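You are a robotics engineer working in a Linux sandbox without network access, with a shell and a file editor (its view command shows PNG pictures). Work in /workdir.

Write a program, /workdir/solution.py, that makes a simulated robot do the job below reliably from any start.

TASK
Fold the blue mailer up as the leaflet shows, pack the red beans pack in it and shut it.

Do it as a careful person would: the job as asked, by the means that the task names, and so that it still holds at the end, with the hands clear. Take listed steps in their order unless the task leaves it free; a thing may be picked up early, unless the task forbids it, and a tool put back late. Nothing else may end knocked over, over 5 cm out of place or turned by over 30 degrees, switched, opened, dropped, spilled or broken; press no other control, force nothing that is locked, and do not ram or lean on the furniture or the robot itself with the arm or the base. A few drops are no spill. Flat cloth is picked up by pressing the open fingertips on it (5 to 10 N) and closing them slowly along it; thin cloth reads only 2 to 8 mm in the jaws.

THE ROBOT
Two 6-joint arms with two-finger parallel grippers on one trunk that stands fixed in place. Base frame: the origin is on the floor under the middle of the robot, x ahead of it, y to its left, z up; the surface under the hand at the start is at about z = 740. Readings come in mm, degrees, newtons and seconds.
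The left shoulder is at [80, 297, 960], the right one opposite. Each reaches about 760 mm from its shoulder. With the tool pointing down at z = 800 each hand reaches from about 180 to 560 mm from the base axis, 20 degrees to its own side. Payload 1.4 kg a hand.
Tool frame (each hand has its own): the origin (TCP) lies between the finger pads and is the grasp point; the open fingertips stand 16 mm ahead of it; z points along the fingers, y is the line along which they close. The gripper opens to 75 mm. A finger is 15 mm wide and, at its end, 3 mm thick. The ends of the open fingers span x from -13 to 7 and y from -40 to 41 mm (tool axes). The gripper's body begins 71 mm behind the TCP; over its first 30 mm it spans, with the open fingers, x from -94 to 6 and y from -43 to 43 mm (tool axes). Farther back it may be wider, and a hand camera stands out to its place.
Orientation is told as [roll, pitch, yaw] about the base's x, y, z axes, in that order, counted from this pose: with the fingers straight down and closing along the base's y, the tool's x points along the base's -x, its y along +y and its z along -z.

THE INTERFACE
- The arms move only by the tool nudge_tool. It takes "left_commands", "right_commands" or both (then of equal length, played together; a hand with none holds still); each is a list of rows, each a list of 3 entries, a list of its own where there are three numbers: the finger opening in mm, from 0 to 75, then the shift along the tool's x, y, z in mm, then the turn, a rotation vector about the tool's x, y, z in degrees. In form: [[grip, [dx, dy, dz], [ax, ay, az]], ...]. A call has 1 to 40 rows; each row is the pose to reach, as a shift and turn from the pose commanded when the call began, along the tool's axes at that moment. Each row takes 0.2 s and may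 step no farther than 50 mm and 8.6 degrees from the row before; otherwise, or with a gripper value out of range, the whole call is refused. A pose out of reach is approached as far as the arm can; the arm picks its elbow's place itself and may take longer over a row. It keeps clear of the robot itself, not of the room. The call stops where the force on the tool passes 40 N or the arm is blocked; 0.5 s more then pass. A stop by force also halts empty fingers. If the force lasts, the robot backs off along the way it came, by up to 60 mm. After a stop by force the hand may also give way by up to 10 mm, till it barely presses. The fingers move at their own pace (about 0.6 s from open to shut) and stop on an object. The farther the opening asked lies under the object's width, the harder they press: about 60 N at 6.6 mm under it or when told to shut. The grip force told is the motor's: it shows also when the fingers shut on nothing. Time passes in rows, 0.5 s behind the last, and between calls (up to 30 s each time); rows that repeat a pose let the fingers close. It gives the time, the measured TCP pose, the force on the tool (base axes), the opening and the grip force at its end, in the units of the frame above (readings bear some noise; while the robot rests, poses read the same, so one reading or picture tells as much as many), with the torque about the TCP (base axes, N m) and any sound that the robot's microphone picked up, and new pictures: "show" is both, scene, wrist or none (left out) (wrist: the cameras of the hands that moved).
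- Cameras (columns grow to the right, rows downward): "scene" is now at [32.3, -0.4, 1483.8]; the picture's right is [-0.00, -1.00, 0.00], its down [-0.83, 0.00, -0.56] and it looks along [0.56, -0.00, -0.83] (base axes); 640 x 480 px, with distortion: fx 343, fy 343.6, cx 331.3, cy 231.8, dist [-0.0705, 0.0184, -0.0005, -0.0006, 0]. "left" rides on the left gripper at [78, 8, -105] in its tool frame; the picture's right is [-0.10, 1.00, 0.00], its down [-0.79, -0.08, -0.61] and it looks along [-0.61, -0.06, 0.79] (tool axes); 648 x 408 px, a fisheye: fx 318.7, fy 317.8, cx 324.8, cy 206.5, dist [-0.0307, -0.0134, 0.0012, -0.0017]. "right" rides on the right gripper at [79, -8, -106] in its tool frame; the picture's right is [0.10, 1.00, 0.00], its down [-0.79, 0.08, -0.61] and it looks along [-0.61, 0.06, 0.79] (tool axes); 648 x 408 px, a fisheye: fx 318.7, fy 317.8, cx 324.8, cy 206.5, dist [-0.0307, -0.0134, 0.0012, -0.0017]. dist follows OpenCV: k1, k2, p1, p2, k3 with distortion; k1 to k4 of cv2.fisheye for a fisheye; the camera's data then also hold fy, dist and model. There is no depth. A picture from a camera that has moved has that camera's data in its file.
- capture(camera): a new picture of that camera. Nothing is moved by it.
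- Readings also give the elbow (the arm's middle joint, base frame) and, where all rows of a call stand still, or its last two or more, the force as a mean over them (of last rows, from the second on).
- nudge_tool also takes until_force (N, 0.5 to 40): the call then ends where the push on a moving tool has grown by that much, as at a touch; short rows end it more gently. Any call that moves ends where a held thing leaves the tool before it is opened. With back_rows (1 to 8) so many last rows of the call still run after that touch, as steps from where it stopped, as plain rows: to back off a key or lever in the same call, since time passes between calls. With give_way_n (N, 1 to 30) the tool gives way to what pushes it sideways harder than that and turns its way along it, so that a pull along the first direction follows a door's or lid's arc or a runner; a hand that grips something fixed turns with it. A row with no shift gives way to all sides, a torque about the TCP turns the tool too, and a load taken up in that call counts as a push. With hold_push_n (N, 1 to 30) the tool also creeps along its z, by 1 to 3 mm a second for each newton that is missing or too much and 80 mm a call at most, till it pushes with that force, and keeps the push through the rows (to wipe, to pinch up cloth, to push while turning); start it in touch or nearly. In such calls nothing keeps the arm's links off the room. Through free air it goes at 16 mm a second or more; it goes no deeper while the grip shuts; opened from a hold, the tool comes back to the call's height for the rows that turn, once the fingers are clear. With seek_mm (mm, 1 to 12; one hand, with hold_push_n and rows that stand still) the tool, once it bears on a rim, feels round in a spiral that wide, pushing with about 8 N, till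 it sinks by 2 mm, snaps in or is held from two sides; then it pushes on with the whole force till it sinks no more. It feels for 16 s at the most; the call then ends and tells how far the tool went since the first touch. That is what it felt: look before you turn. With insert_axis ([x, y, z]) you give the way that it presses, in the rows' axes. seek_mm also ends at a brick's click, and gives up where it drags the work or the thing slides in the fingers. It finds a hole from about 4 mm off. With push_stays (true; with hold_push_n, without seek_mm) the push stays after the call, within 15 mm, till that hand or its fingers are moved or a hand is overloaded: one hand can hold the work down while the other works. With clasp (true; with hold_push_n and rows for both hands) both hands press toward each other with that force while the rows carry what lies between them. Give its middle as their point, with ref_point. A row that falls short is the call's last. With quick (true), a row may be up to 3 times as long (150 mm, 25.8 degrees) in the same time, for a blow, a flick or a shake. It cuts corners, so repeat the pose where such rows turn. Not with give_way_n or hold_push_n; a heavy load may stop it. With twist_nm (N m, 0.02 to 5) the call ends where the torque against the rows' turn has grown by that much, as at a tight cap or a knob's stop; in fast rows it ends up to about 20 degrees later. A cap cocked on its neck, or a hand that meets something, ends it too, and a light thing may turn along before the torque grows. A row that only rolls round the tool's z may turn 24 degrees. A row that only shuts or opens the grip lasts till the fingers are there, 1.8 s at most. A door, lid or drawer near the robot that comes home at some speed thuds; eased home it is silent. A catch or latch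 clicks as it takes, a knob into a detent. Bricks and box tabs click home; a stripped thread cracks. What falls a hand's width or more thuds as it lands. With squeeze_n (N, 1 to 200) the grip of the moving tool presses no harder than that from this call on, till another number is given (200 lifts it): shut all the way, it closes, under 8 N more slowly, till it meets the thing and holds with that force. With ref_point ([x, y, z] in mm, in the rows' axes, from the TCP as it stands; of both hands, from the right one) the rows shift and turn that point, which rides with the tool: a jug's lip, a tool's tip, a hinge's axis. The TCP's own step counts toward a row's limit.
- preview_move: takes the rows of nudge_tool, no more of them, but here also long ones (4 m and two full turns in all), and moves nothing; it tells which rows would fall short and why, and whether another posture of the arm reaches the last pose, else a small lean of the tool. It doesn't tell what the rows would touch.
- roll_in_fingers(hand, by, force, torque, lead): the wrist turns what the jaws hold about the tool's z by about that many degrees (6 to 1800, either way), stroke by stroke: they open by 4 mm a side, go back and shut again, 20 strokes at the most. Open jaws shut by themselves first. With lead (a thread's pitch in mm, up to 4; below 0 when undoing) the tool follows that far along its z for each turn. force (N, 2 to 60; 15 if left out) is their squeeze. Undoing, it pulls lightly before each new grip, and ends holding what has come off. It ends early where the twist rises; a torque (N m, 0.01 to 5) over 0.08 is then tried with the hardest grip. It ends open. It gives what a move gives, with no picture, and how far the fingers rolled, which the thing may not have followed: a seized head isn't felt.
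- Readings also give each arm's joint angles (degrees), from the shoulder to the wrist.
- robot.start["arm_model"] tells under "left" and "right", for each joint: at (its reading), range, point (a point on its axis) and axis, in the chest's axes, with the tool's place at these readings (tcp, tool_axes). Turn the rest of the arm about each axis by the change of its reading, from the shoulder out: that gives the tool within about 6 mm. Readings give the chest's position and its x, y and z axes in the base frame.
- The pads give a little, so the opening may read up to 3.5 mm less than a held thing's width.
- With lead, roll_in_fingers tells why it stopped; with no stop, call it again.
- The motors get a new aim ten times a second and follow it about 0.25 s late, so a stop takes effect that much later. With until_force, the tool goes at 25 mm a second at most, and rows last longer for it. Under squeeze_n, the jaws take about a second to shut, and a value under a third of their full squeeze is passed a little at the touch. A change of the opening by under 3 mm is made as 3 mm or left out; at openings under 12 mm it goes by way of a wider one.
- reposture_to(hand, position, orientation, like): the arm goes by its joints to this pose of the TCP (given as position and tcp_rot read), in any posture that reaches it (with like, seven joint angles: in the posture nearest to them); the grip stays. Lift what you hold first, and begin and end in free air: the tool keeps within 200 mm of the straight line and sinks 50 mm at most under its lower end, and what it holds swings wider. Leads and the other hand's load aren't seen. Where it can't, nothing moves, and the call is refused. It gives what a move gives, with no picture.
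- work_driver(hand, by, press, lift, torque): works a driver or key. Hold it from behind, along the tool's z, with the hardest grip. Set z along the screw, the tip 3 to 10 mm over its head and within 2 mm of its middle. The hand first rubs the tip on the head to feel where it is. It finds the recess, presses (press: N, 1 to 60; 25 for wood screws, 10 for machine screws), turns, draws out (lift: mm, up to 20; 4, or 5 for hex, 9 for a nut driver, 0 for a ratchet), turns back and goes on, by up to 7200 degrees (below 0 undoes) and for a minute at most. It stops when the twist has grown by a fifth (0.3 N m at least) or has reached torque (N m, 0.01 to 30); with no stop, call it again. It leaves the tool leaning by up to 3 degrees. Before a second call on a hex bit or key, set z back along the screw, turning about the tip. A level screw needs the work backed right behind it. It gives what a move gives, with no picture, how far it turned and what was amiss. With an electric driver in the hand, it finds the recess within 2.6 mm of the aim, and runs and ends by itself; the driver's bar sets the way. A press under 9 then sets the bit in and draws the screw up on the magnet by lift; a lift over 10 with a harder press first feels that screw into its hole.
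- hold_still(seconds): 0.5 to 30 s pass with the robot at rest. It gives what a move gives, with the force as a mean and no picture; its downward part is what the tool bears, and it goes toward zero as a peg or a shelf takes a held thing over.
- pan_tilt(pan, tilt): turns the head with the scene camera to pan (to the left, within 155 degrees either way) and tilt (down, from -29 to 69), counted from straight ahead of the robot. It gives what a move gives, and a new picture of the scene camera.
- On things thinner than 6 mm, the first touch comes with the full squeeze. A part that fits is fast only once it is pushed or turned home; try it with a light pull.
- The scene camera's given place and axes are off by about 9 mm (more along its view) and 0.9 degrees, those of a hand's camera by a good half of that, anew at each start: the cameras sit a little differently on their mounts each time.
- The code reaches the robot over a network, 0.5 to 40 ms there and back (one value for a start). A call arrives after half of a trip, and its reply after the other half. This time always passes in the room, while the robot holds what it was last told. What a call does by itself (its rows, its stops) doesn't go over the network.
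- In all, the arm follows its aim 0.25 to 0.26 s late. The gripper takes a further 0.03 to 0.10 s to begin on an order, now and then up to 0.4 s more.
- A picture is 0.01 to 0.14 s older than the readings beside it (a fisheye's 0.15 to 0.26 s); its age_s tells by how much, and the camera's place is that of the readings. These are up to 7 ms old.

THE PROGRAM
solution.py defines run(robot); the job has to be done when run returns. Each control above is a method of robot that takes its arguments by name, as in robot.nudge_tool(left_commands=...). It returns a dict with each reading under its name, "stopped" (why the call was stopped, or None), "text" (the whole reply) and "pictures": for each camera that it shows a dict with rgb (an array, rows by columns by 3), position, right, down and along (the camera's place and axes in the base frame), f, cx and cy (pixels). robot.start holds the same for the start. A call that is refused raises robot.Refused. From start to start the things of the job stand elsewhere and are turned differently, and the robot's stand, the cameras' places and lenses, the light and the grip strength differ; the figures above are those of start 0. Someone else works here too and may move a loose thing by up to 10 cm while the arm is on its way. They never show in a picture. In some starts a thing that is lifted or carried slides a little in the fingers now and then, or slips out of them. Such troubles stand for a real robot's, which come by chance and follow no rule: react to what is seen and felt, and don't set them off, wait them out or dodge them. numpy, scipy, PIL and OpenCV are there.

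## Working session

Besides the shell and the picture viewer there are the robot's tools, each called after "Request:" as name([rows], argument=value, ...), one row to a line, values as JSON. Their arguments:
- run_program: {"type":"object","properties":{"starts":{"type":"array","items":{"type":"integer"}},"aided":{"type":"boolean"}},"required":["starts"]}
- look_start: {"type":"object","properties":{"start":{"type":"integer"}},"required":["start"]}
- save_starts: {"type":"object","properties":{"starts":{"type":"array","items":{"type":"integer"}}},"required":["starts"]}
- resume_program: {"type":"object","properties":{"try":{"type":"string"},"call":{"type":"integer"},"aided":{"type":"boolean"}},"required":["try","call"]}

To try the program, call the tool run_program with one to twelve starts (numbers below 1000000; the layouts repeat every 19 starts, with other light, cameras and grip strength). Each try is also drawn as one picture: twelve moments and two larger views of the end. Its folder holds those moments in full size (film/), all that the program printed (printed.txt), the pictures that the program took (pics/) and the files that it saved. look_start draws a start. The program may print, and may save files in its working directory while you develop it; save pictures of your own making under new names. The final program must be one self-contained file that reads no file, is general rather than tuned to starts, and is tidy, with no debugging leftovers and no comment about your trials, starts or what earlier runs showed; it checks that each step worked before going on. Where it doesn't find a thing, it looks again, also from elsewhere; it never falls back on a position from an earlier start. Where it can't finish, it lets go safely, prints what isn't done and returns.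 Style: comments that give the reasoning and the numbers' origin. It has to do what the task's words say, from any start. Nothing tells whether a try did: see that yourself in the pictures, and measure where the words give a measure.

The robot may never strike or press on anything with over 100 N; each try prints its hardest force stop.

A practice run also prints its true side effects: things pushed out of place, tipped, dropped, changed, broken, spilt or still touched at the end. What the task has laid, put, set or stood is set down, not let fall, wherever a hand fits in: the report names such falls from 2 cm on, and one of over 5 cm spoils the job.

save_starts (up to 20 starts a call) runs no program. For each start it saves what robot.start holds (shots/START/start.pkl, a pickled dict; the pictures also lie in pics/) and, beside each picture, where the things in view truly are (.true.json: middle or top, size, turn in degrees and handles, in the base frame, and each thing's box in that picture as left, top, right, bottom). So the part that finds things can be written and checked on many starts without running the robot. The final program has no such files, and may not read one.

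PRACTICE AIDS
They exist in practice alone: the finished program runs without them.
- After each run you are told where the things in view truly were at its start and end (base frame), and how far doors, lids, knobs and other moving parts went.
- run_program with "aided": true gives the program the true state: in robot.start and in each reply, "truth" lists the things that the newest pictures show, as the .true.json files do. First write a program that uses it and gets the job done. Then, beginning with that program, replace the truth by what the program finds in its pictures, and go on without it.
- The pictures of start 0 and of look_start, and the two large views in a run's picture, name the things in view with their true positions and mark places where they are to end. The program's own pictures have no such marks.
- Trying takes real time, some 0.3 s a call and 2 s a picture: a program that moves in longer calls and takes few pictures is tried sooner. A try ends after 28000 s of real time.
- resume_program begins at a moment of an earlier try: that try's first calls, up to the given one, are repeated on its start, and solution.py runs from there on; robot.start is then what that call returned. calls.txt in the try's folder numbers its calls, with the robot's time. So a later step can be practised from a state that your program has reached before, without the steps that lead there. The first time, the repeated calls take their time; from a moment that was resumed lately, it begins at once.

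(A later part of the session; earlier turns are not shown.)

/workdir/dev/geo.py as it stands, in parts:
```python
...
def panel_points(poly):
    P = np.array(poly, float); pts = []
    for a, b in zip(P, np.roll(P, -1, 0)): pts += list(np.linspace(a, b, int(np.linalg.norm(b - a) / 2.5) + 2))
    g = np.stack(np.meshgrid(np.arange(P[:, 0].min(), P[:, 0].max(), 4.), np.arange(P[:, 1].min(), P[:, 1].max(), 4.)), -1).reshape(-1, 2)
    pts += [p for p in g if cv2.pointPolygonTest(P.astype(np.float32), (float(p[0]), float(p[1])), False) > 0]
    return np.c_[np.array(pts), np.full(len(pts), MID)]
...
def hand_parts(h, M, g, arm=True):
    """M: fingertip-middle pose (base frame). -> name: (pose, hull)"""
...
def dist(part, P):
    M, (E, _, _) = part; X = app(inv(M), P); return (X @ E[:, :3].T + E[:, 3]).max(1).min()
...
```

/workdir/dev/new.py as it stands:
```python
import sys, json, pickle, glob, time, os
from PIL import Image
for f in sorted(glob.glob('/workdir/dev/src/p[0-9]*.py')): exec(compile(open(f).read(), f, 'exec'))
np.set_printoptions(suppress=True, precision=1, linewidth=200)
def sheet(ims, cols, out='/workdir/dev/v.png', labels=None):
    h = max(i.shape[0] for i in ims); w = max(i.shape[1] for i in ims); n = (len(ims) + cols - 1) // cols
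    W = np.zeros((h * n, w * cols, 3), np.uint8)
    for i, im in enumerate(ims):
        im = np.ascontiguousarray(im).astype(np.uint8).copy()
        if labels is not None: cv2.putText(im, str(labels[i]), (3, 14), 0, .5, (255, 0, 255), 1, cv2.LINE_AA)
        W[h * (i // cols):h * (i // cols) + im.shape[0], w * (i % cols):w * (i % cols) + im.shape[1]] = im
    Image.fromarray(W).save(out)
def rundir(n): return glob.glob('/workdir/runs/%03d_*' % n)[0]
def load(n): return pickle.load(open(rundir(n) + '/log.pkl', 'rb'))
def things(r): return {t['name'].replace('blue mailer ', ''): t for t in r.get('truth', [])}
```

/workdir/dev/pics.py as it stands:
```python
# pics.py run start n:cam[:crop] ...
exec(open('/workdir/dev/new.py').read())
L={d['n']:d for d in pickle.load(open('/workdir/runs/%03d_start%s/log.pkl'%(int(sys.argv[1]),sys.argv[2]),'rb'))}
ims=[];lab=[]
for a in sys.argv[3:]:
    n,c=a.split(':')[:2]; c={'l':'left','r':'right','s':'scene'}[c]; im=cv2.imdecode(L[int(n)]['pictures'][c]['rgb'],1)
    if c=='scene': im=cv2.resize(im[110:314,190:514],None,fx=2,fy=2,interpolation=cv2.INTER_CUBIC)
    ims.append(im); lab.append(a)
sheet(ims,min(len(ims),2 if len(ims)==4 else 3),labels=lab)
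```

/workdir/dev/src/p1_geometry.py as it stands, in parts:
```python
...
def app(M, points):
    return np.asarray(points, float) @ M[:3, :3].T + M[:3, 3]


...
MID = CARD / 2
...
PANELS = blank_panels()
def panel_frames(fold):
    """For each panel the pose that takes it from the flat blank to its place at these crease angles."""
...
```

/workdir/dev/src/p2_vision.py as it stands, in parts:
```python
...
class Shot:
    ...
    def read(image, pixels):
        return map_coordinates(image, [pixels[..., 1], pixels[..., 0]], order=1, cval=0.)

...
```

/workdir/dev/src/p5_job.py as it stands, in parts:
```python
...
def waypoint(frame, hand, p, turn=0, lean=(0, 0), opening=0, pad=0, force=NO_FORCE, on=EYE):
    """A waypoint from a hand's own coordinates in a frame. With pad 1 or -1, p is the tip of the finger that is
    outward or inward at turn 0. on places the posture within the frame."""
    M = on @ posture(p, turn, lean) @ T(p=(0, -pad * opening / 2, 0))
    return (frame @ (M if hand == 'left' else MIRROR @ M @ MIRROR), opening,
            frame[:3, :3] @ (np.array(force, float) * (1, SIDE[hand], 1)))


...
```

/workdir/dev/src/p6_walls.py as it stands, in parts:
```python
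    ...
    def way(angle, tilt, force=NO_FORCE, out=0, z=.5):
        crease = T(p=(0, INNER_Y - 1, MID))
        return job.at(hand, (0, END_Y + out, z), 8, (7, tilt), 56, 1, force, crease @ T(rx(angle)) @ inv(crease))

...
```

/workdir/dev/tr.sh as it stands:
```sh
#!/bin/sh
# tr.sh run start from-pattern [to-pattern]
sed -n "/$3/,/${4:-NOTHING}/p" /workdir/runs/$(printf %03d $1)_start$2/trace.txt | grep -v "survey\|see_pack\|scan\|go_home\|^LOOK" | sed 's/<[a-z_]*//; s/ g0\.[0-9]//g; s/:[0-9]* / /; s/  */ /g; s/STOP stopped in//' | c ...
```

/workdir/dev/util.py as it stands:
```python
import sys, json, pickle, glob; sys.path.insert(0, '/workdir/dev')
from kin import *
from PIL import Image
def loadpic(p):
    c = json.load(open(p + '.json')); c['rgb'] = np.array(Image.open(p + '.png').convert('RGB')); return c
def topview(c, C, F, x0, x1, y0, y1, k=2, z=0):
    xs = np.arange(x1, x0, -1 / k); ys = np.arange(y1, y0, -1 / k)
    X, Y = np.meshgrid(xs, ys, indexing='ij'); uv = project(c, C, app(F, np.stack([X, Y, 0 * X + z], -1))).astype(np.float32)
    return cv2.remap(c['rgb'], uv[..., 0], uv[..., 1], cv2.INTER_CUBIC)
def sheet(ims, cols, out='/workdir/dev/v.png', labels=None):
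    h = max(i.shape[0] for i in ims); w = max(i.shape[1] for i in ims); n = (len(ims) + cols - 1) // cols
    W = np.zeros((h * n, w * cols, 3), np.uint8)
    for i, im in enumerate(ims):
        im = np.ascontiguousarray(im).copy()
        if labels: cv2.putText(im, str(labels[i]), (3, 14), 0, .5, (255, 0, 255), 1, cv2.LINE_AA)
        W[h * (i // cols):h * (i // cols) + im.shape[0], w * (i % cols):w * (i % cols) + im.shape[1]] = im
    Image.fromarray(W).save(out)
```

```bash
cd /workdir/dev && W=190 ./tr.sh 72 9 "== moved" ; echo; W=190 ./tr.sh 72 7 "== roll left"; echo; W=190 ./tr.sh 72 2 "== side left"
```

```text
== moved
81 240 shift l(-58 23 34) e(-2 3 -2) F(-0 0 2) g35.6 | 
82 243 jaws l(-58 22 32) e(-2 2 -3) F(0 -0 2) g2.5 | M(325 55 742)1 t0 front=87 
83 244 shift l(-62 22 32) e(-6 2 -3) F(-2 1 2) g2.5 | M(368 54 742)-1 t0 back=83 front=88 
84 245 jaws l(-61 22 32) e(-5 2 -3) F(-2 1 1) g36.4 | M(368 54 741)-1 t0 front=85 
85 246 shift l(-61 19 100) e(-1 -1 -1) F(0 -0 -2) g36.4 | 
== ears left
87 252 ears r(-11 73 -3) e(-11 11 -8) F(-1 0 27) | 
88 261 fold_back_ear l(20 100 35) e(-20 36 21) F(-2 0 -2) | lbe=90 
89 263 fold_back_ear l(40 65 15) e(-0 1 1) F(-4 2 2) | back=79 lbe=154 
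90 266 fold_back_ear hold | 
91 268 fold_back_ear l(-15 150 69) e(0 0 -1) F(-2 -1 -3) | lbe=88 
92 272 fold_front_ear l(-39 68 14) e(-1 -0 0) F(1 1 2) | front=81 lfe=154 
93 277 fold_front_ear hold | 
94 279 fold_front_ear l(-20 140 91) e(-0 -0 1) F(-1 0 -2) | lfe=89 
== ears right
96 287 ears l(-33 52 0) e(-10 4 -5) F(-1 0 27) | 
97 292 fold_back_ear r(69 143 22) e(29 79 8) F(-5 0 -0) | M(370 54 741)0 t0  row 20 (left hand): the force on the tool passed its limit at 40 N (the reading
TROUBLE stopped in row 20 (left hand) the force on the tool passed its limit at 40 N (the readings are from after the stop); the commanded pose is now the measured one
98 292 capt | 

== roll left
104 318 roll r(-10 39 -4) e(-12 11 -9) F(0 -0 24) | 
105 322 roll_flap l(-16 233 83) e(4 1 1) F(-1 -0 0) | 
106 324 roll_flap l(-19 159 43) e(1 -1 0) F(-0 2 2) | li=95 lt=10 
107 328 roll_flap l(-21 127 6) e(-1 4 -3) F(-0 2 8) | li=154 lt=26 
108 331 roll_flap l(-12 209 108) e(-2 -1 -2) F(-0 -1 -3) | li=87 lt=11 
109 335 right_back_wall l(57 78 114) e(0 0 -3) F(5 1 -1) | back=92 lid=-3 tuck=-3 
110 337 right_back_wall l(20 199 120) e(0 -1 -0) F(5 1 -0) | M(378 56 741)0 t0 back=88 
111 341 right_front_wall l(-55 79 52) e(2 -1 -0) F(-3 -1 0) | front=92 
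112 345 right_front_wall l(-40 198 111) e(0 -2 1) F(-4 -1 -0) | front=85 
== side left
114 353 side r(-11 41 -4) e(-13 13 -9) F(-0 -0 27) | 
115 357 stand_flap l(-32 141 36) e(-0 -20 9) F(-1 -3 6) g40.2 | li=127 lt=8 
116 361 stand_flap l(-37 109 62) e(-5 -18 7) F(3 0 -1) g65.3 | front=80 li=115 lo=2 lt=13 
117 363 stand_flap l(-18 146 32) e(-2 -0 -1) F(1 0 2) g69.9 | front=85 lfe=70 li=88 lo=0 lt=11 
118 365 stand_flap l(-14 102 66) e(2 34 -4) F(-5 12 9) g73.6 | front=80 lfe=78 lo=49 lt=13 
119 367 lock_flap l(2 119 42) e(-18 42 -26) F(-8 14 12) g61.3 | M(387 44 741)-3 t0 front=83 lfe=71 li=110 lo=19 lt=19 
120 370 lock_flap l(16 93 27) e(-4 7 1) F(0 1 1) g30.7 | M(393 39 741)-6 t0 front=85 lfe=81 li=147 lo=11 lt=18 lid=-1  row 8 (left hand): the held thing left the tool; the commanded pose is 
121 371 lock_flap l(16 89 23) e(-4 3 -3) F(-1 3 2) g27.8 r(-4 51 -5) e(-6 23 -10) F(0 1 33) | li=152 
122 372 lock_flap l(16 90 20) e(-4 -1 -2) F(-2 2 2) g17.9 | li=154 
123 376 lock_flap r(-30 194 150) e(-5 4 -5) F(-3 0 -2) g74.9 | M(393 40 741)-7 t0 
124 377 lock_flap l(17 92 19) e(-3 -3 -2) F(-1 -1 2) g17.9 | lo=10 
125 378 jaws l(17 92 19) e(-3 -3 -2) F(-0 -2 2) g9.9 | M(391 43 742)-8 t0 back=86 
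126 379 lock_flap l(17 93 11) e(-3 -2 -2) F(-0 -2 4) g9.8 | front=83 lfe=79 lo=7 lt=26 
127 380 lock_flap l(17 93 10) e(-3 -2 -3) F(-2 -0 10) g9.9 | lo=1 
128 382 lock_flap l(17 93 9) e(-3 -2 -4) F(-3 -1 10) g9.9 | 
129 383 lock_flap l(17 93 9) e(-3 -2 -4) F(-3 0 14) g9.9 | 
130 384 lock_flap l(16 93 8) e(-4 -2 -5) F(-5 -1 20) g9.9 | 
131 386 lock_flap l(16 93 8) e(-4 -2 -5) F(-4 -1 22) g9.9 | 
132 387 lock_flap l(16 93 7) e(-4 -2 -6) F(-4 -1 24) g9.9 | 
133 388 lock_flap l(14 94 4) e(-6 -1 -9) F(-4 1 25) g9.9 | 
134 390 lock_flap l(16 95 17) e(-4 0 -4) F(-2 2 -3) g9.8 | M(390 46 742)-7 t0 front=81 lo=5 lt=21 
135 392 lock_flap l(17 94 18) e(-3 -0 -3) F(-1 -0 -2) g17.8 | M(390 48 742)-7 t0 
136 393 jaws l(17 95 18) e(-3 0 -3) F(-0 -0 -2) g9.8 | M(390 47 742)-7 t0 
137 394 lock_flap l(17 96 9) e(-3 1 -4) F(-2 -2 6) g9.6 | lo=0 lt=26 
138 395 lock_flap l(17 96 9) e(-3 1 -4) F(-2 -1 8) g9.6 | 
139 397 lock_flap l(16 96 9) e(-4 1 -4) F(-4 1 11) g9.6 | 
140 398 lock_flap l(16 96 8) e(-4 1 -5) F(-3 -1 13) g9.6 | 
141 399 lock_flap l(16 96 7) e(-4 1 -6) F(-5 -1 19) g9.6 | 
142 401 lock_flap l(15 96 7) e(-5 1 -6) F(-8 -1 22) g9.6 | 
143 402 lock_flap l(14 96 6) e(-6 2 -7) F(-8 -1 24) g9.6 | 
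144 403 lock_flap l(12 98 3) e(-8 3 -10) F(-6 -2 26) g9.6 | 
145 405 lock_flap l(17 95 20) e(-3 0 -1) F(1 0 -2) g9.8 | li=152 lo=5 lt=19 
146 407 lock_flap l(18 95 20) e(-2 1 -1) F(-0 -0 -1) g17.8 | M(390 48 742)-7 t0 
147 408 jaws l(18 96 20) e(-2 1 -1) F(-1 -0 -1) g10.7 | M(391 47 742)-7 t0 
148 409 lock_flap l(17 96 9) e(-3 1 -4) F(-2 0 7) g10.7 | li=154 lo=0 lt=26 
149 410 lock_flap l(17 96 9) e(-3 1 -4) F(-2 -1 9) g10.7 | 
150 412 lock_flap l(17 96 9) e(-3 1 -4) F(-2 -1 11) g10.6 | 
151 413 lock_flap l(17 96 8) e(-3 2 -5) F(-3 -0 15) g10.6 | 
152 414 lock_flap l(16 96 8) e(-4 2 -5) F(-5 0 17) g10.6 | 
153 416 lock_flap l(16 97 7) e(-4 2 -6) F(-5 -1 21) g10.6 | 
154 417 lock_flap l(15 97 6) e(-5 2 -7) F(-7 -0 24) g10.6 | 
155 418 lock_flap l(13 98 3) e(-7 3 -10) F(-8 -2 26) g10.6 | 
156 420 lock_flap l(17 96 19) e(-3 2 -2) F(-2 -0 -2) g10.7 | M(391 48 741)-7 t0 back=85 lo=5 lt=20 
157 422 jaws l(18 96 19) e(-2 1 -2) F(-1 -0 -2) g25.8 | M(391 50 742)-7 t0 
158 422 lock_flap l(20 95 16) e(-0 -0 -0) F(-2 1 3) g25.8 | M(392 49 742)-8 t0 
159 424 lock_flap l(-20 158 119) e(0 -2 -1) F(-0 1 -3) g29.8 | M(391 48 741)-7 t0 li=93 lo=10 lt=12 
161 428 resync repo | 
162 429 resync repo | 
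TROUBLE check side left
163 429 capt | 

== side left
117 356 side r(-7 38 -4) e(-9 10 -9) F(2 -1 24) | back=87 
118 359 stand_flap l(-34 160 26) e(-3 -1 -1) F(-0 1 1) g40.0 | 
119 363 stand_flap l(-35 127 53) e(-4 -0 -2) F(2 5 -0) g65.0 | lo=30 
120 365 stand_flap l(-19 145 31) e(-3 -1 -2) F(1 -1 2) g70.2 | M(371 53 741)0 t0 li=79 lo=11 
121 368 stand_flap l(-16 70 69) e(-0 2 -1) F(-4 5 1) g73.3 | lo=83 
122 370 lock_flap l(19 79 66) e(-1 2 -2) F(-1 2 2) g52.4 | lbe=89 lo=86 
123 373 lock_flap l(23 84 27) e(3 -2 1) F(-2 1 2) g29.3 | li=136 lo=90 lt=18 
124 374 lock_flap l(23 88 26) e(3 -3 4) F(-0 -0 1) g17.6 | M(371 54 741)0 t0 li=128 lt=39  row 2 (left hand): the held thing left the tool; the commanded pose is now the 
125 376 lock_flap l(23 88 26) e(3 -2 4) F(-2 2 3) g17.3 r(-8 39 -5) e(-10 11 -10) F(1 2 26) | 
126 379 lock_flap r(-29 192 147) e(-4 2 -8) F(0 -0 -1) g74.9 | lt=41 
127 380 lock_flap l(24 90 25) e(4 -5 4) F(0 -1 4) g17.1 | li=127 
128 382 jaws l(23 92 24) e(3 -3 3) F(-0 -1 3) g10.8 | M(371 53 742)-1 t0 li=122 lt=54 
129 382 lock_flap l(23 92 24) e(3 -2 3) F(1 -1 2) g10.6 | M(371 53 741)-1 t0 
130 383 lock_flap l(22 93 22) e(2 -2 1) F(1 -1 3) g17.7 | M(370 56 741)0 t0 li=126 lt=44 
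131 385 jaws l(21 94 21) e(1 -1 0) F(-1 1 2) g10.1 | M(369 54 741)-1 t0 li=122 lt=56 lid=3  row 3 (left hand): the held thing left the tool; the commanded pose is now the 
132 385 jaws l(21 94 21) e(1 -1 0) F(-0 -0 2) g9.9 r(-26 191 158) e(-1 1 3) F(-1 -1 -1) g74.9 | 
133 386 lock_flap l(22 96 16) e(2 1 3) F(-2 0 6) g9.7 | M(369 56 741)-1 t0 li=120 lt=58 
134 388 lock_flap l(21 96 14) e(1 2 1) F(-2 -0 9) g9.3 | M(369 56 742)-1 t0 
135 389 lock_flap l(22 96 15) e(2 1 2) F(-1 -0 2) g9.3 | lt=60  row 1 (left hand): the held thing left the tool; the commanded pose is now the 
136 390 lock_flap l(21 97 14) e(1 2 1) F(-5 -0 14) g9.2 r(-25 192 158) e(0 2 3) F(-1 1 -0) g74.9 | li=118 
137 392 lock_flap l(21 97 13) e(1 2 0) F(-3 -0 18) g9.3 | li=112 lt=68 
138 393 lock_flap l(21 98 12) e(1 3 -1) F(-3 -1 20) g9.5 | li=100 lt=80 heard: click, click
139 394 jaws l(21 98 12) e(1 3 -1) F(-3 0 21) g26.5 | M(370 57 755)-1 t8 front=88 
140 396 lock_flap l(16 100 13) e(-4 5 -3) F(-2 2 -1) g26.5 | M(369 67 741)0 t0 
141 398 lock_flap l(-23 157 120) e(-3 -3 -0) F(0 -1 -2) g30.5 | M(368 66 741)0 t0 
143 402 resync repo | 
144 402 resync repo | 
== roll right
145 405 roll l(6 27 39) e(4 -1 34) F(0 -1 0) | M(368 66 742)0 t1  row 9 (left hand): the arm was blocked; the commanded pose is now the measured 
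TROUBLE stopped in row 9 (left hand) the arm was blocked; the commanded pose is now the measured one
146 405 capt | 
```

```bash
cd /workdir/dev && python3 - <<'E'
exec(open('new.py').read())
for s in (7,2):
    L=pickle.load(open('/workdir/runs/072_start%d/log.pkl'%s,'rb'))
    print(s,[(d['n'],list(d['pictures'])) for d in L if d['pictures']][-12:])
E
ls /workdir/runs/072_start2/film | head -20
```

```text
7 [(33, ['scene']), (34, ['scene', 'right', 'left']), (39, ['scene', 'right', 'left']), (44, ['scene', 'right', 'left']), (64, ['scene', 'left']), (79, ['scene', 'right', 'left']), (85, ['scene', 'right', 'left']), (94, ['scene', 'right', 'left']), (103, ['scene', 'right', 'left']), (113, ['scene', 'right', 'left']), (160, ['scene', 'right', 'left']), (163, ['scene'])]
2 [(36, ['scene']), (37, ['scene', 'right', 'left']), (42, ['scene', 'right', 'left']), (47, ['scene', 'right', 'left']), (67, ['scene', 'left']), (82, ['scene', 'right', 'left']), (88, ['scene', 'right', 'left']), (97, ['scene', 'right', 'left']), (106, ['scene', 'right', 'left']), (116, ['scene', 'right', 'left']), (142, ['scene', 'right', 'left']), (146, ['scene'])]
00_0s.png
01_21s.png
02_39s.png
03_67s.png
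04_94s.png
05_120s.png
06_155s.png
07_189s.png
08_235s.png
09_311s.png
10_373s.png
11_405s.png
```

```bash
cd /workdir/dev && python3 pics.py 72 2 142:l 142:r 142:s 146:s
```

```text
(no output)
```

View /workdir/dev/v.png

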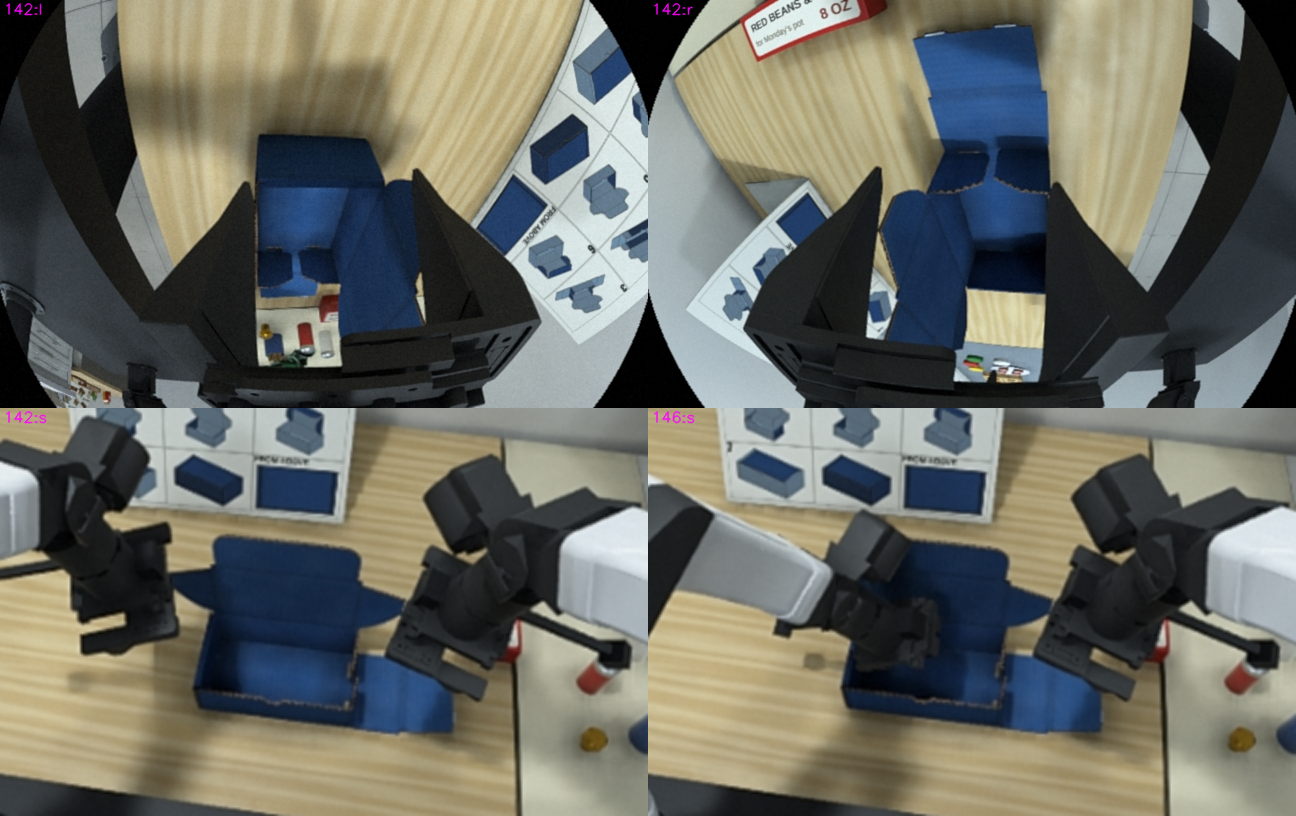

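```bash
cd /workdir/dev && cat geo.py; grep -n "def hold_floor\|def floor_hold\|def holder" -A12 ops4.py | head -50; cat /workdir/runs/072_start2/calls.txt | sed -n '145p' | cut -c1-600
```

```text
from util import *
from scipy.spatial import ConvexHull
exec(open('/workdir/dev/box.py').read())
def panel_points(poly):
    P = np.array(poly, float); pts = []
    for a, b in zip(P, np.roll(P, -1, 0)): pts += list(np.linspace(a, b, int(np.linalg.norm(b - a) / 2.5) + 2))
    g = np.stack(np.meshgrid(np.arange(P[:, 0].min(), P[:, 0].max(), 4.), np.arange(P[:, 1].min(), P[:, 1].max(), 4.)), -1).reshape(-1, 2)
    pts += [p for p in g if cv2.pointPolygonTest(P.astype(np.float32), (float(p[0]), float(p[1])), False) > 0]
    return np.c_[np.array(pts), np.full(len(pts), MID)]
PP = {k: panel_points(v[2]) for k, v in PANELS.items()}
def boxv(x, y, z): return np.array([(a, b, c) for a in x for b in y for c in z], float)
def cyl(c, r, z): return np.array([(c[0] + r * np.cos(t), c[1] + r * np.sin(t), k) for t in np.arange(12) * np.pi / 6 for k in z])
def sec(z, x0, t): return [(6, 0, z), (6, t, z), (x0, 0, z), (x0, t, z)]
FING = {'tip': np.array(sec(16, -5, 2) + sec(-8, -30, 7.5), float), 'fing': np.array(sec(-8, -30, 7.5) + sec(-36, -66, 17), float), 'base': np.array(sec(-36, -66, 17) + sec(-48, -96, 25) + sec(-62, -96, 25), float)}
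BODY = {'plate': boxv((-96, 6), (-45, 45), (-62, -90)), 'motor': cyl((-44, 0), 30, (-88, -190)), 'cam': boxv((68, 104), (-26, 26), (-104, -142)), 'stalk': boxv((-16, 80), (-14, 14), (-119, -129))}
_H = {}
def hull(k, V):
    if k not in _H: h = ConvexHull(V); _H[k] = (np.unique(np.round(h.equations, 6), axis=0), h.simplices, V)
    return _H[k]
def hand_parts(h, M, g, arm=True):
    """M: fingertip-middle pose (base frame). -> name: (pose, hull)"""
    M = M @ T(p=(-.5, 0, -16)); out = {}
    for k, V in FING.items():
        out[k + '+'] = (M @ T(p=(0, g / 2, 0)), hull(k + '+', V)); out[k + '-'] = (M @ T(p=(0, -g / 2, 0)), hull(k + '-', V * (1, -1, 1)))
    for k, V in BODY.items(): out[k] = (M, hull(k, V))
    q = ik(h, M)
    if arm and not np.isnan(q[0]):
        L = links(h, q)
        out['j5'] = (L[3], hull('j5', np.vstack([boxv((-30, 30), (-30, 30), (-30, 105)), boxv((-75, -30), (-22, 22), (40, 100))])))
        out['fore'] = (L[2], hull('fore', boxv((-85, -35), (-25, 25), (0, 245))))
    return out
def dist(part, P):
    M, (E, _, _) = part; X = app(inv(M), P); return (X @ E[:, :3].T + E[:, 3]).max(1).min()
def surf(part):
    M, (_, S, V) = part; w = np.array([(a, b, 4 - a - b) for a in range(5) for b in range(5 - a)]) / 4
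    return app(M, np.einsum('wk,skd->swd', w, V[S]).reshape(-1, 3))
def clear(h, M, g, F, fold, other=None, extra=None):
    parts = hand_parts(h, M, g); fr = frames(fold); out = {}
    obs = {k: app(F @ fr[k], P) for k, P in PP.items()}
    if extra: obs.update(extra)
    for k, p in parts.items():
        V = app(p[0], p[1][2]); out[k, 'table'] = V[:, 2].min() - 740; c = V.mean(0); r = np.linalg.norm(V - c, axis=1).max()
        S = surf(p); out[k, 'beam'] = np.max([S[:, 0] - 150, 787 - S[:, 2], S[:, 2] - 850], 0).min()
        for n, P in obs.items():
            P = P[np.linalg.norm(P - c, axis=1) < r + 25]
            if len(P): out[k, n] = dist(p, P) - (MID if n in PP else 0)
    if other:
        O = np.vstack([surf(p) for p in hand_parts(*other).values()])
        for k, p in parts.items(): out[k, 'other'] = dist(p, O)
    return out
def draw(F, fold, hands, az=-150, el=30, k=1.3, size=(520, 440), centre=(0, 0, 70)):
    V = (rz(az) @ ry(-el)); V = np.array([V[:, 1], -V[:, 2], V[:, 0]]); tris = []; fr = frames(fold); Fi = inv(F)
    for n, (_, _, poly) in PANELS.items():
        P = np.array(poly, float); P = app(fr[n], np.c_[P, np.full(len(P), MID)]); c = P.mean(0)
        for a, b in zip(P, np.roll(P, -1, 0)): tris.append((np.array([c, a, b]), (70, 120, 220)))
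    for i, (h, M, g) in enumerate(hands):
        for n, (X, (_, S, Vt)) in hand_parts(h, M, g).items():
            W = app(Fi @ X, Vt)
            for s in S: tris.append((W[s], (200, 120, 90) if h == 'left' else (120, 190, 110)))
    im = np.full((size[1], size[0], 3), 235, np.uint8); Z = np.full(im.shape[:2], -1e9); X, Y = np.meshgrid(np.arange(size[0]), np.arange(size[1]))
    for P, col in tris:
        Q = (P - centre) @ V.T; n = np.cross(Q[1] - Q[0], Q[2] - Q[0]); n /= np.linalg.norm(n) + 1e-9
        if abs(n[2]) < .01: continue
        uv = Q[:, :2] * k + np.array(size) / 2; m = np.zeros(im.shape[:2], np.uint8); cv2.fillConvexPoly(m, np.round(uv).astype(np.int32), 1); m = m > 0
        z = Q[0, 2] - (n[0] * (X[m] - uv[0, 0]) + n[1] * (Y[m] - uv[0, 1])) / k / n[2]; z = np.clip(z, Q[:, 2].min(), Q[:, 2].max()); ok = z > Z[m]; idx = (Y[m][ok], X[m][ok])
        Z[idx] = z[ok]; im[idx] = np.array(col) * (.45 + .55 * abs(n @ (.3, -.5, .81)))
    return im
def report(tag, h, seq, F, other=None, extra=None, lim=8):
    """seq: list of (M, g, fold)"""
    worst = {}; mg = []
    for i, (M, g, fold) in enumerate(seq):
        mg.append(margin(h, M @ T(p=(-.5, 0, -16))))
        for k, v in clear(h, M, g, F, fold, other, extra).items():
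            if v < worst.get(k, (1e9,))[0]: worst[k] = (v, i)
    near = sorted((v, i, k) for k, (v, i) in worst.items() if v < (lim if k[1] != 'other' else 25))
    print('%s: joint margin %.0f@%d; ' % (tag, min(mg), np.argmin(mg)) + ', '.join('%s/%s %.0f@%d' % (*k, v, i) for v, i, k in near[:10]))
104:def floor_hold(b, h, kind):
105-    p, turn, lean = {'wide': ((0, 62, 5), 90, (-6, 31)), 'narrow': ((-23, 48, 5), 0, (-16, 6)), 'side': ((2, 28, 5), 90, (-9, 31))}[kind]
106-    return press(b, h, p, turn, lean, 0, 25, above=85)
107-def ears(b, w, kind):
108-    h = OTHER[w]; b.tag = 'hold ' + w
109-    b.move({h: floor_hold(b, h, kind), w: [b.at(w, (20, 190, 110), 10, (-5, 35)), b.at(w, (78, 180, 70), -15, (-2, 45)), b.at(w, (78, 150, 35), -15, (-2, 45)), back_ear(b, w, -20)]}, show='both'); tell(b, 'held', h, w)
110-    for A in ((-5, 10, 25, 40), (55, 65, 75, 85, 95), (110, 125, 140, 160)):
111-        note(b, w, bear=A[-1]); b.tag = 'bear%d %s' % (A[-1], w)
112-        b.move({w: [back_ear(b, w, e) for e in A]}, show='wrist'); tell(b, 'bear', w)
113-    b.wait(3); b.tag = 'out ' + w
114-    low = lambda W: (T(p=(0, 0, min(0, 756 - W[0][2, 3]))) @ W[0], W[1], W[2])
115-    b.move({w: [low(back_ear(b, w, e, k)) for e, k in ((140, .6), (125, .3), (110, 0), (95, 0))] + [b.at(w, (18, 130, 25), 90, (-18, 36))]}, show='wrist'); tell(b, 'free', w); note(b, w, bear=92)
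116-    b.tag = 'to front ' + w
145 404.7 s nudge_tool
```

```bash
cd /workdir/dev && cat > clr.py <<'E'
# clearance of hand parts to the card, using the tidy source
import geo, numpy as np
ns = {}; exec(open('/workdir/dev/new.py').read(), ns); globals().update({k: v for k, v in ns.items() if not k.startswith('__')})
NAMES = list(PANELS)
PP = {k: geo.panel_points(v[3]) for k, v in PANELS.items()}
def near(h, way, F, fold, lim=12, skip=()):
    parts = geo.hand_parts(h, way[0], way[1]); fr = panel_frames(fold); out = []
    for k, p in parts.items():
        if k.rstrip('+-') in skip: continue
        V = app(p[0], p[1][2]); c = V.mean(0); r = np.linalg.norm(V - c, axis=1).max()
        for n, P in PP.items():
            P = app(F @ fr[n], P); P = P[np.linalg.norm(P - c, axis=1) < r + 25]
            if len(P):
                d = geo.dist(p, P) - MID
                if d < lim: out.append((round(d), k, n))
    return sorted(out)
E
python3 - <<'E'
exec(open('/workdir/dev/clr.py').read())
L={d['n']:d for d in pickle.load(open('/workdir/runs/072_start2/log.pkl','rb'))}
s=L[145]['state']; F=s['job']['frame']; fold=s['job']['fold']; print({k:round(v) for k,v in fold.items()})
for z in (90,60,39,20,5):
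    print(z, near('left', waypoint(F,'left',(6,27,z),90,(-9,31)), F, fold, 25))
print(L[145]['left_joint angles'])
E
grep -n "touch" /workdir/runs/072_start2/*.txt | head
```

```text
{'back': 88, 'front': 88, 'left back ear': 90, 'left front ear': 90, 'left inner': 99, 'left outer': 90, 'left top': 80, 'left wing': 0, 'lid': 3, 'right back ear': 91, 'right front ear': 85, 'right inner': 10, 'right outer': 0, 'right top': 0, 'right wing': 0, 'tuck': -1}
90 [(13, 'plate', 'lid'), (15, 'plate', 'left wing'), (15, 'plate', 'tuck')]
60 [(14, 'plate', 'lid'), (15, 'j5', 'tuck'), (15, 'plate', 'left wing'), (17, 'plate', 'tuck')]
39 [(-1, 'j5', 'tuck'), (13, 'plate', 'lid'), (15, 'plate', 'left wing'), (20, 'plate', 'tuck'), (23, 'tip-', 'floor'), (24, 'tip+', 'floor')]
20 [(-1, 'j5', 'tuck'), (7, 'plate', 'front'), (10, 'tip+', 'floor'), (10, 'tip-', 'floor'), (14, 'plate', 'lid'), (15, 'plate', 'left wing'), (23, 'base-', 'left inner'), (23, 'base-', 'left top'), (23, 'j5', 'lid'), (23, 'plate', 'left inner'), (23, 'plate', 'left top'), (23, 'plate', 'tuck'), (24, 'base+', 'left inner'), (24, 'base+', 'left top'), (24, 'fing+', 'floor'), (24, 'fing+', 'left inner'), (24, 'fing+', 'left top'), (24, 'fing-', 'floor'), (24, 'fing-', 'left inner'), (24, 'fing-', 'left top'), (25, 'plate', 'back')]
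5 [(-1, 'j5', 'tuck'), (0, 'tip+', 'floor'), (0, 'tip-', 'floor'), (5, 'plate', 'front'), (11, 'j5', 'lid'), (14, 'fing+', 'floor'), (14, 'fing-', 'floor'), (14, 'plate', 'back'), (14, 'plate', 'lid'), (15, 'base-', 'left inner'), (15, 'base-', 'left top'), (15, 'plate', 'left inner'), (15, 'plate', 'left top'), (15, 'plate', 'left wing'), (16, 'base+', 'left inner'), (16, 'base+', 'left top'), (16, 'j5', 'left wing'), (20, 'base-', 'left front ear'), (20, 'plate', 'left front ear'), (22, 'base+', 'left front ear'), (22, 'base-', 'left outer'), (22, 'fing+', 'left inner'), (22, 'plate', 'left outer'), (23, 'base+', 'left outer'), (23, 'fing-', 'left inner'), (24, 'base+', 'left back ear'), (24, 'base-', 'front'), (24, 'fing-', 'front'), (24, 'plate', 'left back ear'), (25, 'fing+', 'left back ear')]
[27.8, 23.8, 0.0, 125.9, 9.4, 68.2, -61.1]
```

```bash
cd /workdir/dev && python3 - <<'E'
exec(open('/workdir/dev/clr.py').read())
for s in (2,7,9):
    L=pickle.load(open('/workdir/runs/072_start%d/log.pkl'%s,'rb'))
    for d in L:
        if 'ears' in d['tag'] and 'look' not in d['tag']: print(s,d['n'],d['tag'][:22],np.array(d['left_ft_force']),np.array(d['right_ft_force']), np.array(d['left_position']) if s==9 else '')
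E
cat caps.py | head -40; grep -n "hardest\|force" /workdir/runs/072_start9/printed.txt | head
```

```text
2 89 ears:1479 [-1.2 -0.9 -1.1] [-1.9 -2.1 25.8] 
2 90 fold_back_ear:1198<ear [-1.4  2.3 -2.3] [-1.4 -1.6 26.6] 
2 91 fold_back_ear:1198<ear [-3.8  2.3  2.2] [-0.1 -1.5 26.9] 
2 92 fold_back_ear:1201<ear [-1.8  2.2  1.2] [-1.2 -0.9 26.5] 
2 93 fold_back_ear:1202<ear [-2.9 -0.1 -0.4] [-0.5 -1.7 27.1] 
2 94 fold_front_ear:1207<ea [2.  0.9 1.2] [-0.4 -1.8 28. ] 
2 95 fold_front_ear:1209<ea [1.5 0.9 1.7] [-0.8 -2.7 26.7] 
2 96 fold_front_ear:1210<ea [-0.6 -0.4 -2.5] [-1.5 -2.  26.5] 
2 98 ears:1479 [-0.1  0.6 26.5] [ 1.1  0.3 -2. ] 
2 99 fold_back_ear:1198<ear [-0.1  1.4 27.1] [-0.2 -2.3 -1.9] 
2 100 fold_back_ear:1198<ear [-0.9  0.9 26.2] [-3.1 -3.1  1.2] 
2 101 fold_back_ear:1201<ear [ 0.5  0.1 26.2] [-3.2 -2.6  2.1] 
2 102 fold_back_ear:1202<ear [ 0.4  1.3 28.4] [-1.1 -1.5 -2.6] 
2 103 fold_front_ear:1207<ea [ 0.9  1.2 27.1] [ 0.3 -1.8  2.3] 
2 104 fold_front_ear:1209<ea [-0.6  0.5 27. ] [ 1.1 -1.5  2.1] 
2 105 fold_front_ear:1210<ea [ 0.4  0.2 27.1] [-0.6  0.6 -2.8] 
7 86 ears:1479 [ 0.  -1.8 -1.2] [ 1.3 -0.3 25.5] 
7 87 fold_back_ear:1198<ear [ 0.4  2.4 -0.2] [ 0.9 -0.6 25. ] 
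7 88 fold_back_ear:1198<ear [-2.3  1.4  1. ] [ 0.9  0.  24.9] 
7 89 fold_back_ear:1201<ear [-1.8  1.7  1.7] [ 1.5 -1.  25.5] 
7 90 fold_back_ear:1202<ear [ 0.2 -0.3 -2.1] [ 0.3 -1.4 26.9] 
7 91 fold_front_ear:1207<ea [0.7 0.  2.1] [ 2.2 -0.2 25.2] 
7 92 fold_front_ear:1209<ea [1.6 1.  1.4] [ 1.8 -0.9 25.1] 
7 93 fold_front_ear:1210<ea [ 0.8 -1.4 -2.1] [ 0.2 -1.5 26.3] 
7 95 ears:1479 [ 0.9 -0.1 24.8] [ 0.6 -0.7 -1.1] 
7 96 fold_back_ear:1198<ear [ 1.3 -0.3 25.1] [-0.3 -1.8 -1.8] 
7 97 fold_back_ear:1198<ear [ 1.7 -0.5 24.8] [-2.7 -3.2  1.6] 
7 98 fold_back_ear:1201<ear [ 0.  -0.2 25.7] [-3.  -2.9  1.1] 
7 99 fold_back_ear:1202<ear [ 1.7 -0.7 26.3] [-0.4  0.4 -2.5] 
7 100 fold_front_ear:1207<ea [ 0.5  1.1 26.4] [-1.   0.   2.5] 
7 101 fold_front_ear:1209<ea [ 1.   0.  25.5] [-0.6 -3.1  2. ] 
7 102 fold_front_ear:1210<ea [ 1.1 -0.2 26.2] [-1.4 -0.5 -2.3] 
9 87 ears:1479 [-0.3  0.4 -1.8] [-0.6 -0.2 27. ] [347.9 247.8 914.5]
9 88 fold_back_ear:1198<ear [-2.1  0.4 -2.1] [-0.7 -1.1 27.8] [385.1 159.9 786.1]
9 89 fold_back_ear:1198<ear [-4.4  2.1  2.3] [-0.6  0.  27.3] [404.4 121.4 767.9]
9 90 fold_back_ear:1201<ear [-2.6  1.2  1.4] [-1.6 -0.8 27.9] [404.7 120.7 768.1]
9 91 fold_back_ear:1202<ear [-1.6 -0.6 -3. ] [-1.3 -1.1 27.9] [355.  210.5 824.7]
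9 92 fold_front_ear:1207<ea [1.5 0.7 2.5] [-1.  -1.2 27.7] [333.1 128.8 765.2]
9 93 fold_front_ear:1209<ea [0.9 0.8 1.2] [-1.4 -1.3 28.5] [332.7 128.8 765. ]
9 94 fold_front_ear:1210<ea [-1.1  0.1 -2.3] [-1.1 -1.5 28.1] [350.2 200.1 845.8]
9 96 ears:1479 [-0.5  0.4 26.9] [ 0.1 -0.7 -2.4] [333.7 104.  755.6]
9 97 fold_back_ear:1198<ear [-1.   1.7  3. ] [-5.4  0.1 -0.3] [338.2 101.5 761.3]
from util import *
def fr(h,M,g):
    q=ik(h,M)
    if np.isnan(q[0]): return None
    L=links(h,q); t=L[6]
    m=np.diag([1.,-SIDE[h],1,1])
    return np.array([L[1]@m,L[2]@m,L[3]@m,L[4]@m,t@m,t@T(p=(0,g/2,0)),t@T(p=(0,-g/2,0))@np.diag([1.,-1,1,1])])
def segd(a,b,c,d):
    u,v,w=b-a,d-c,a-c; A=(u*u).sum(-1)+1e-9; Bb=(u*v).sum(-1); C=(v*v).sum(-1)+1e-9; Dd=(u*w).sum(-1); E=(v*w).sum(-1)
    s=np.clip((Bb*E-C*Dd)/(A*C-Bb*Bb+1e-9),0,1); t=np.clip((Bb*s+E)/C,0,1); s=np.clip((Bb*t-Dd)/A,0,1)
    return np.linalg.norm(w+s[...,None]*u-t[...,None]*v,axis=-1)
def ends(X,link,P): return np.einsum('...ij,...j->...i',X[...,:3,:3],P[...,:3])+X[...,:3,3], np.einsum('...ij,...j->...i',X[...,:3,:3],P[...,3:6])+X[...,:3,3]
def expand(link): return np.array([(i,l) for i,k in enumerate(link) for l in ((5,6) if k==5 else (k,))])
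def alld(S,link,P):
    e=expand(link); Q=P[e[:,0]]; a,b=ends(S[:,0][:,e[:,1]],0,Q); c,d=ends(S[:,1][:,e[:,1]],0,Q)
    return segd(a[:,:,None],b[:,:,None],c[:,None],d[:,None])-Q[:,6][:,None]-Q[:,6][None],e
LINK,CAPS=pickle.load(open('/workdir/dev/caps.pkl','rb')); NAMES=['upper','elbow','fore','l4','l4b','l4c','l5','motor','plW','plC','pl+','pl-','cam','stalk','finC','finW']
def iksep(ML,gL,MR,gR):
    a,b=fr('left',ML,gL),fr('right',MR,gR)
    if a is None or b is None: return -99,'',''
    d,e=alld(np.array([[a,b]]),LINK,CAPS); i,j=np.unravel_index(d[0].argmin(),d[0].shape); return round(d[0].min()),NAMES[e[i,0]],NAMES[e[j,0]]
1:TROUBLE stopped in row 20 (left hand): the force on the tool passed its limit at 40 N (the readings are from after the stop); the commanded pose is now the measured one
```

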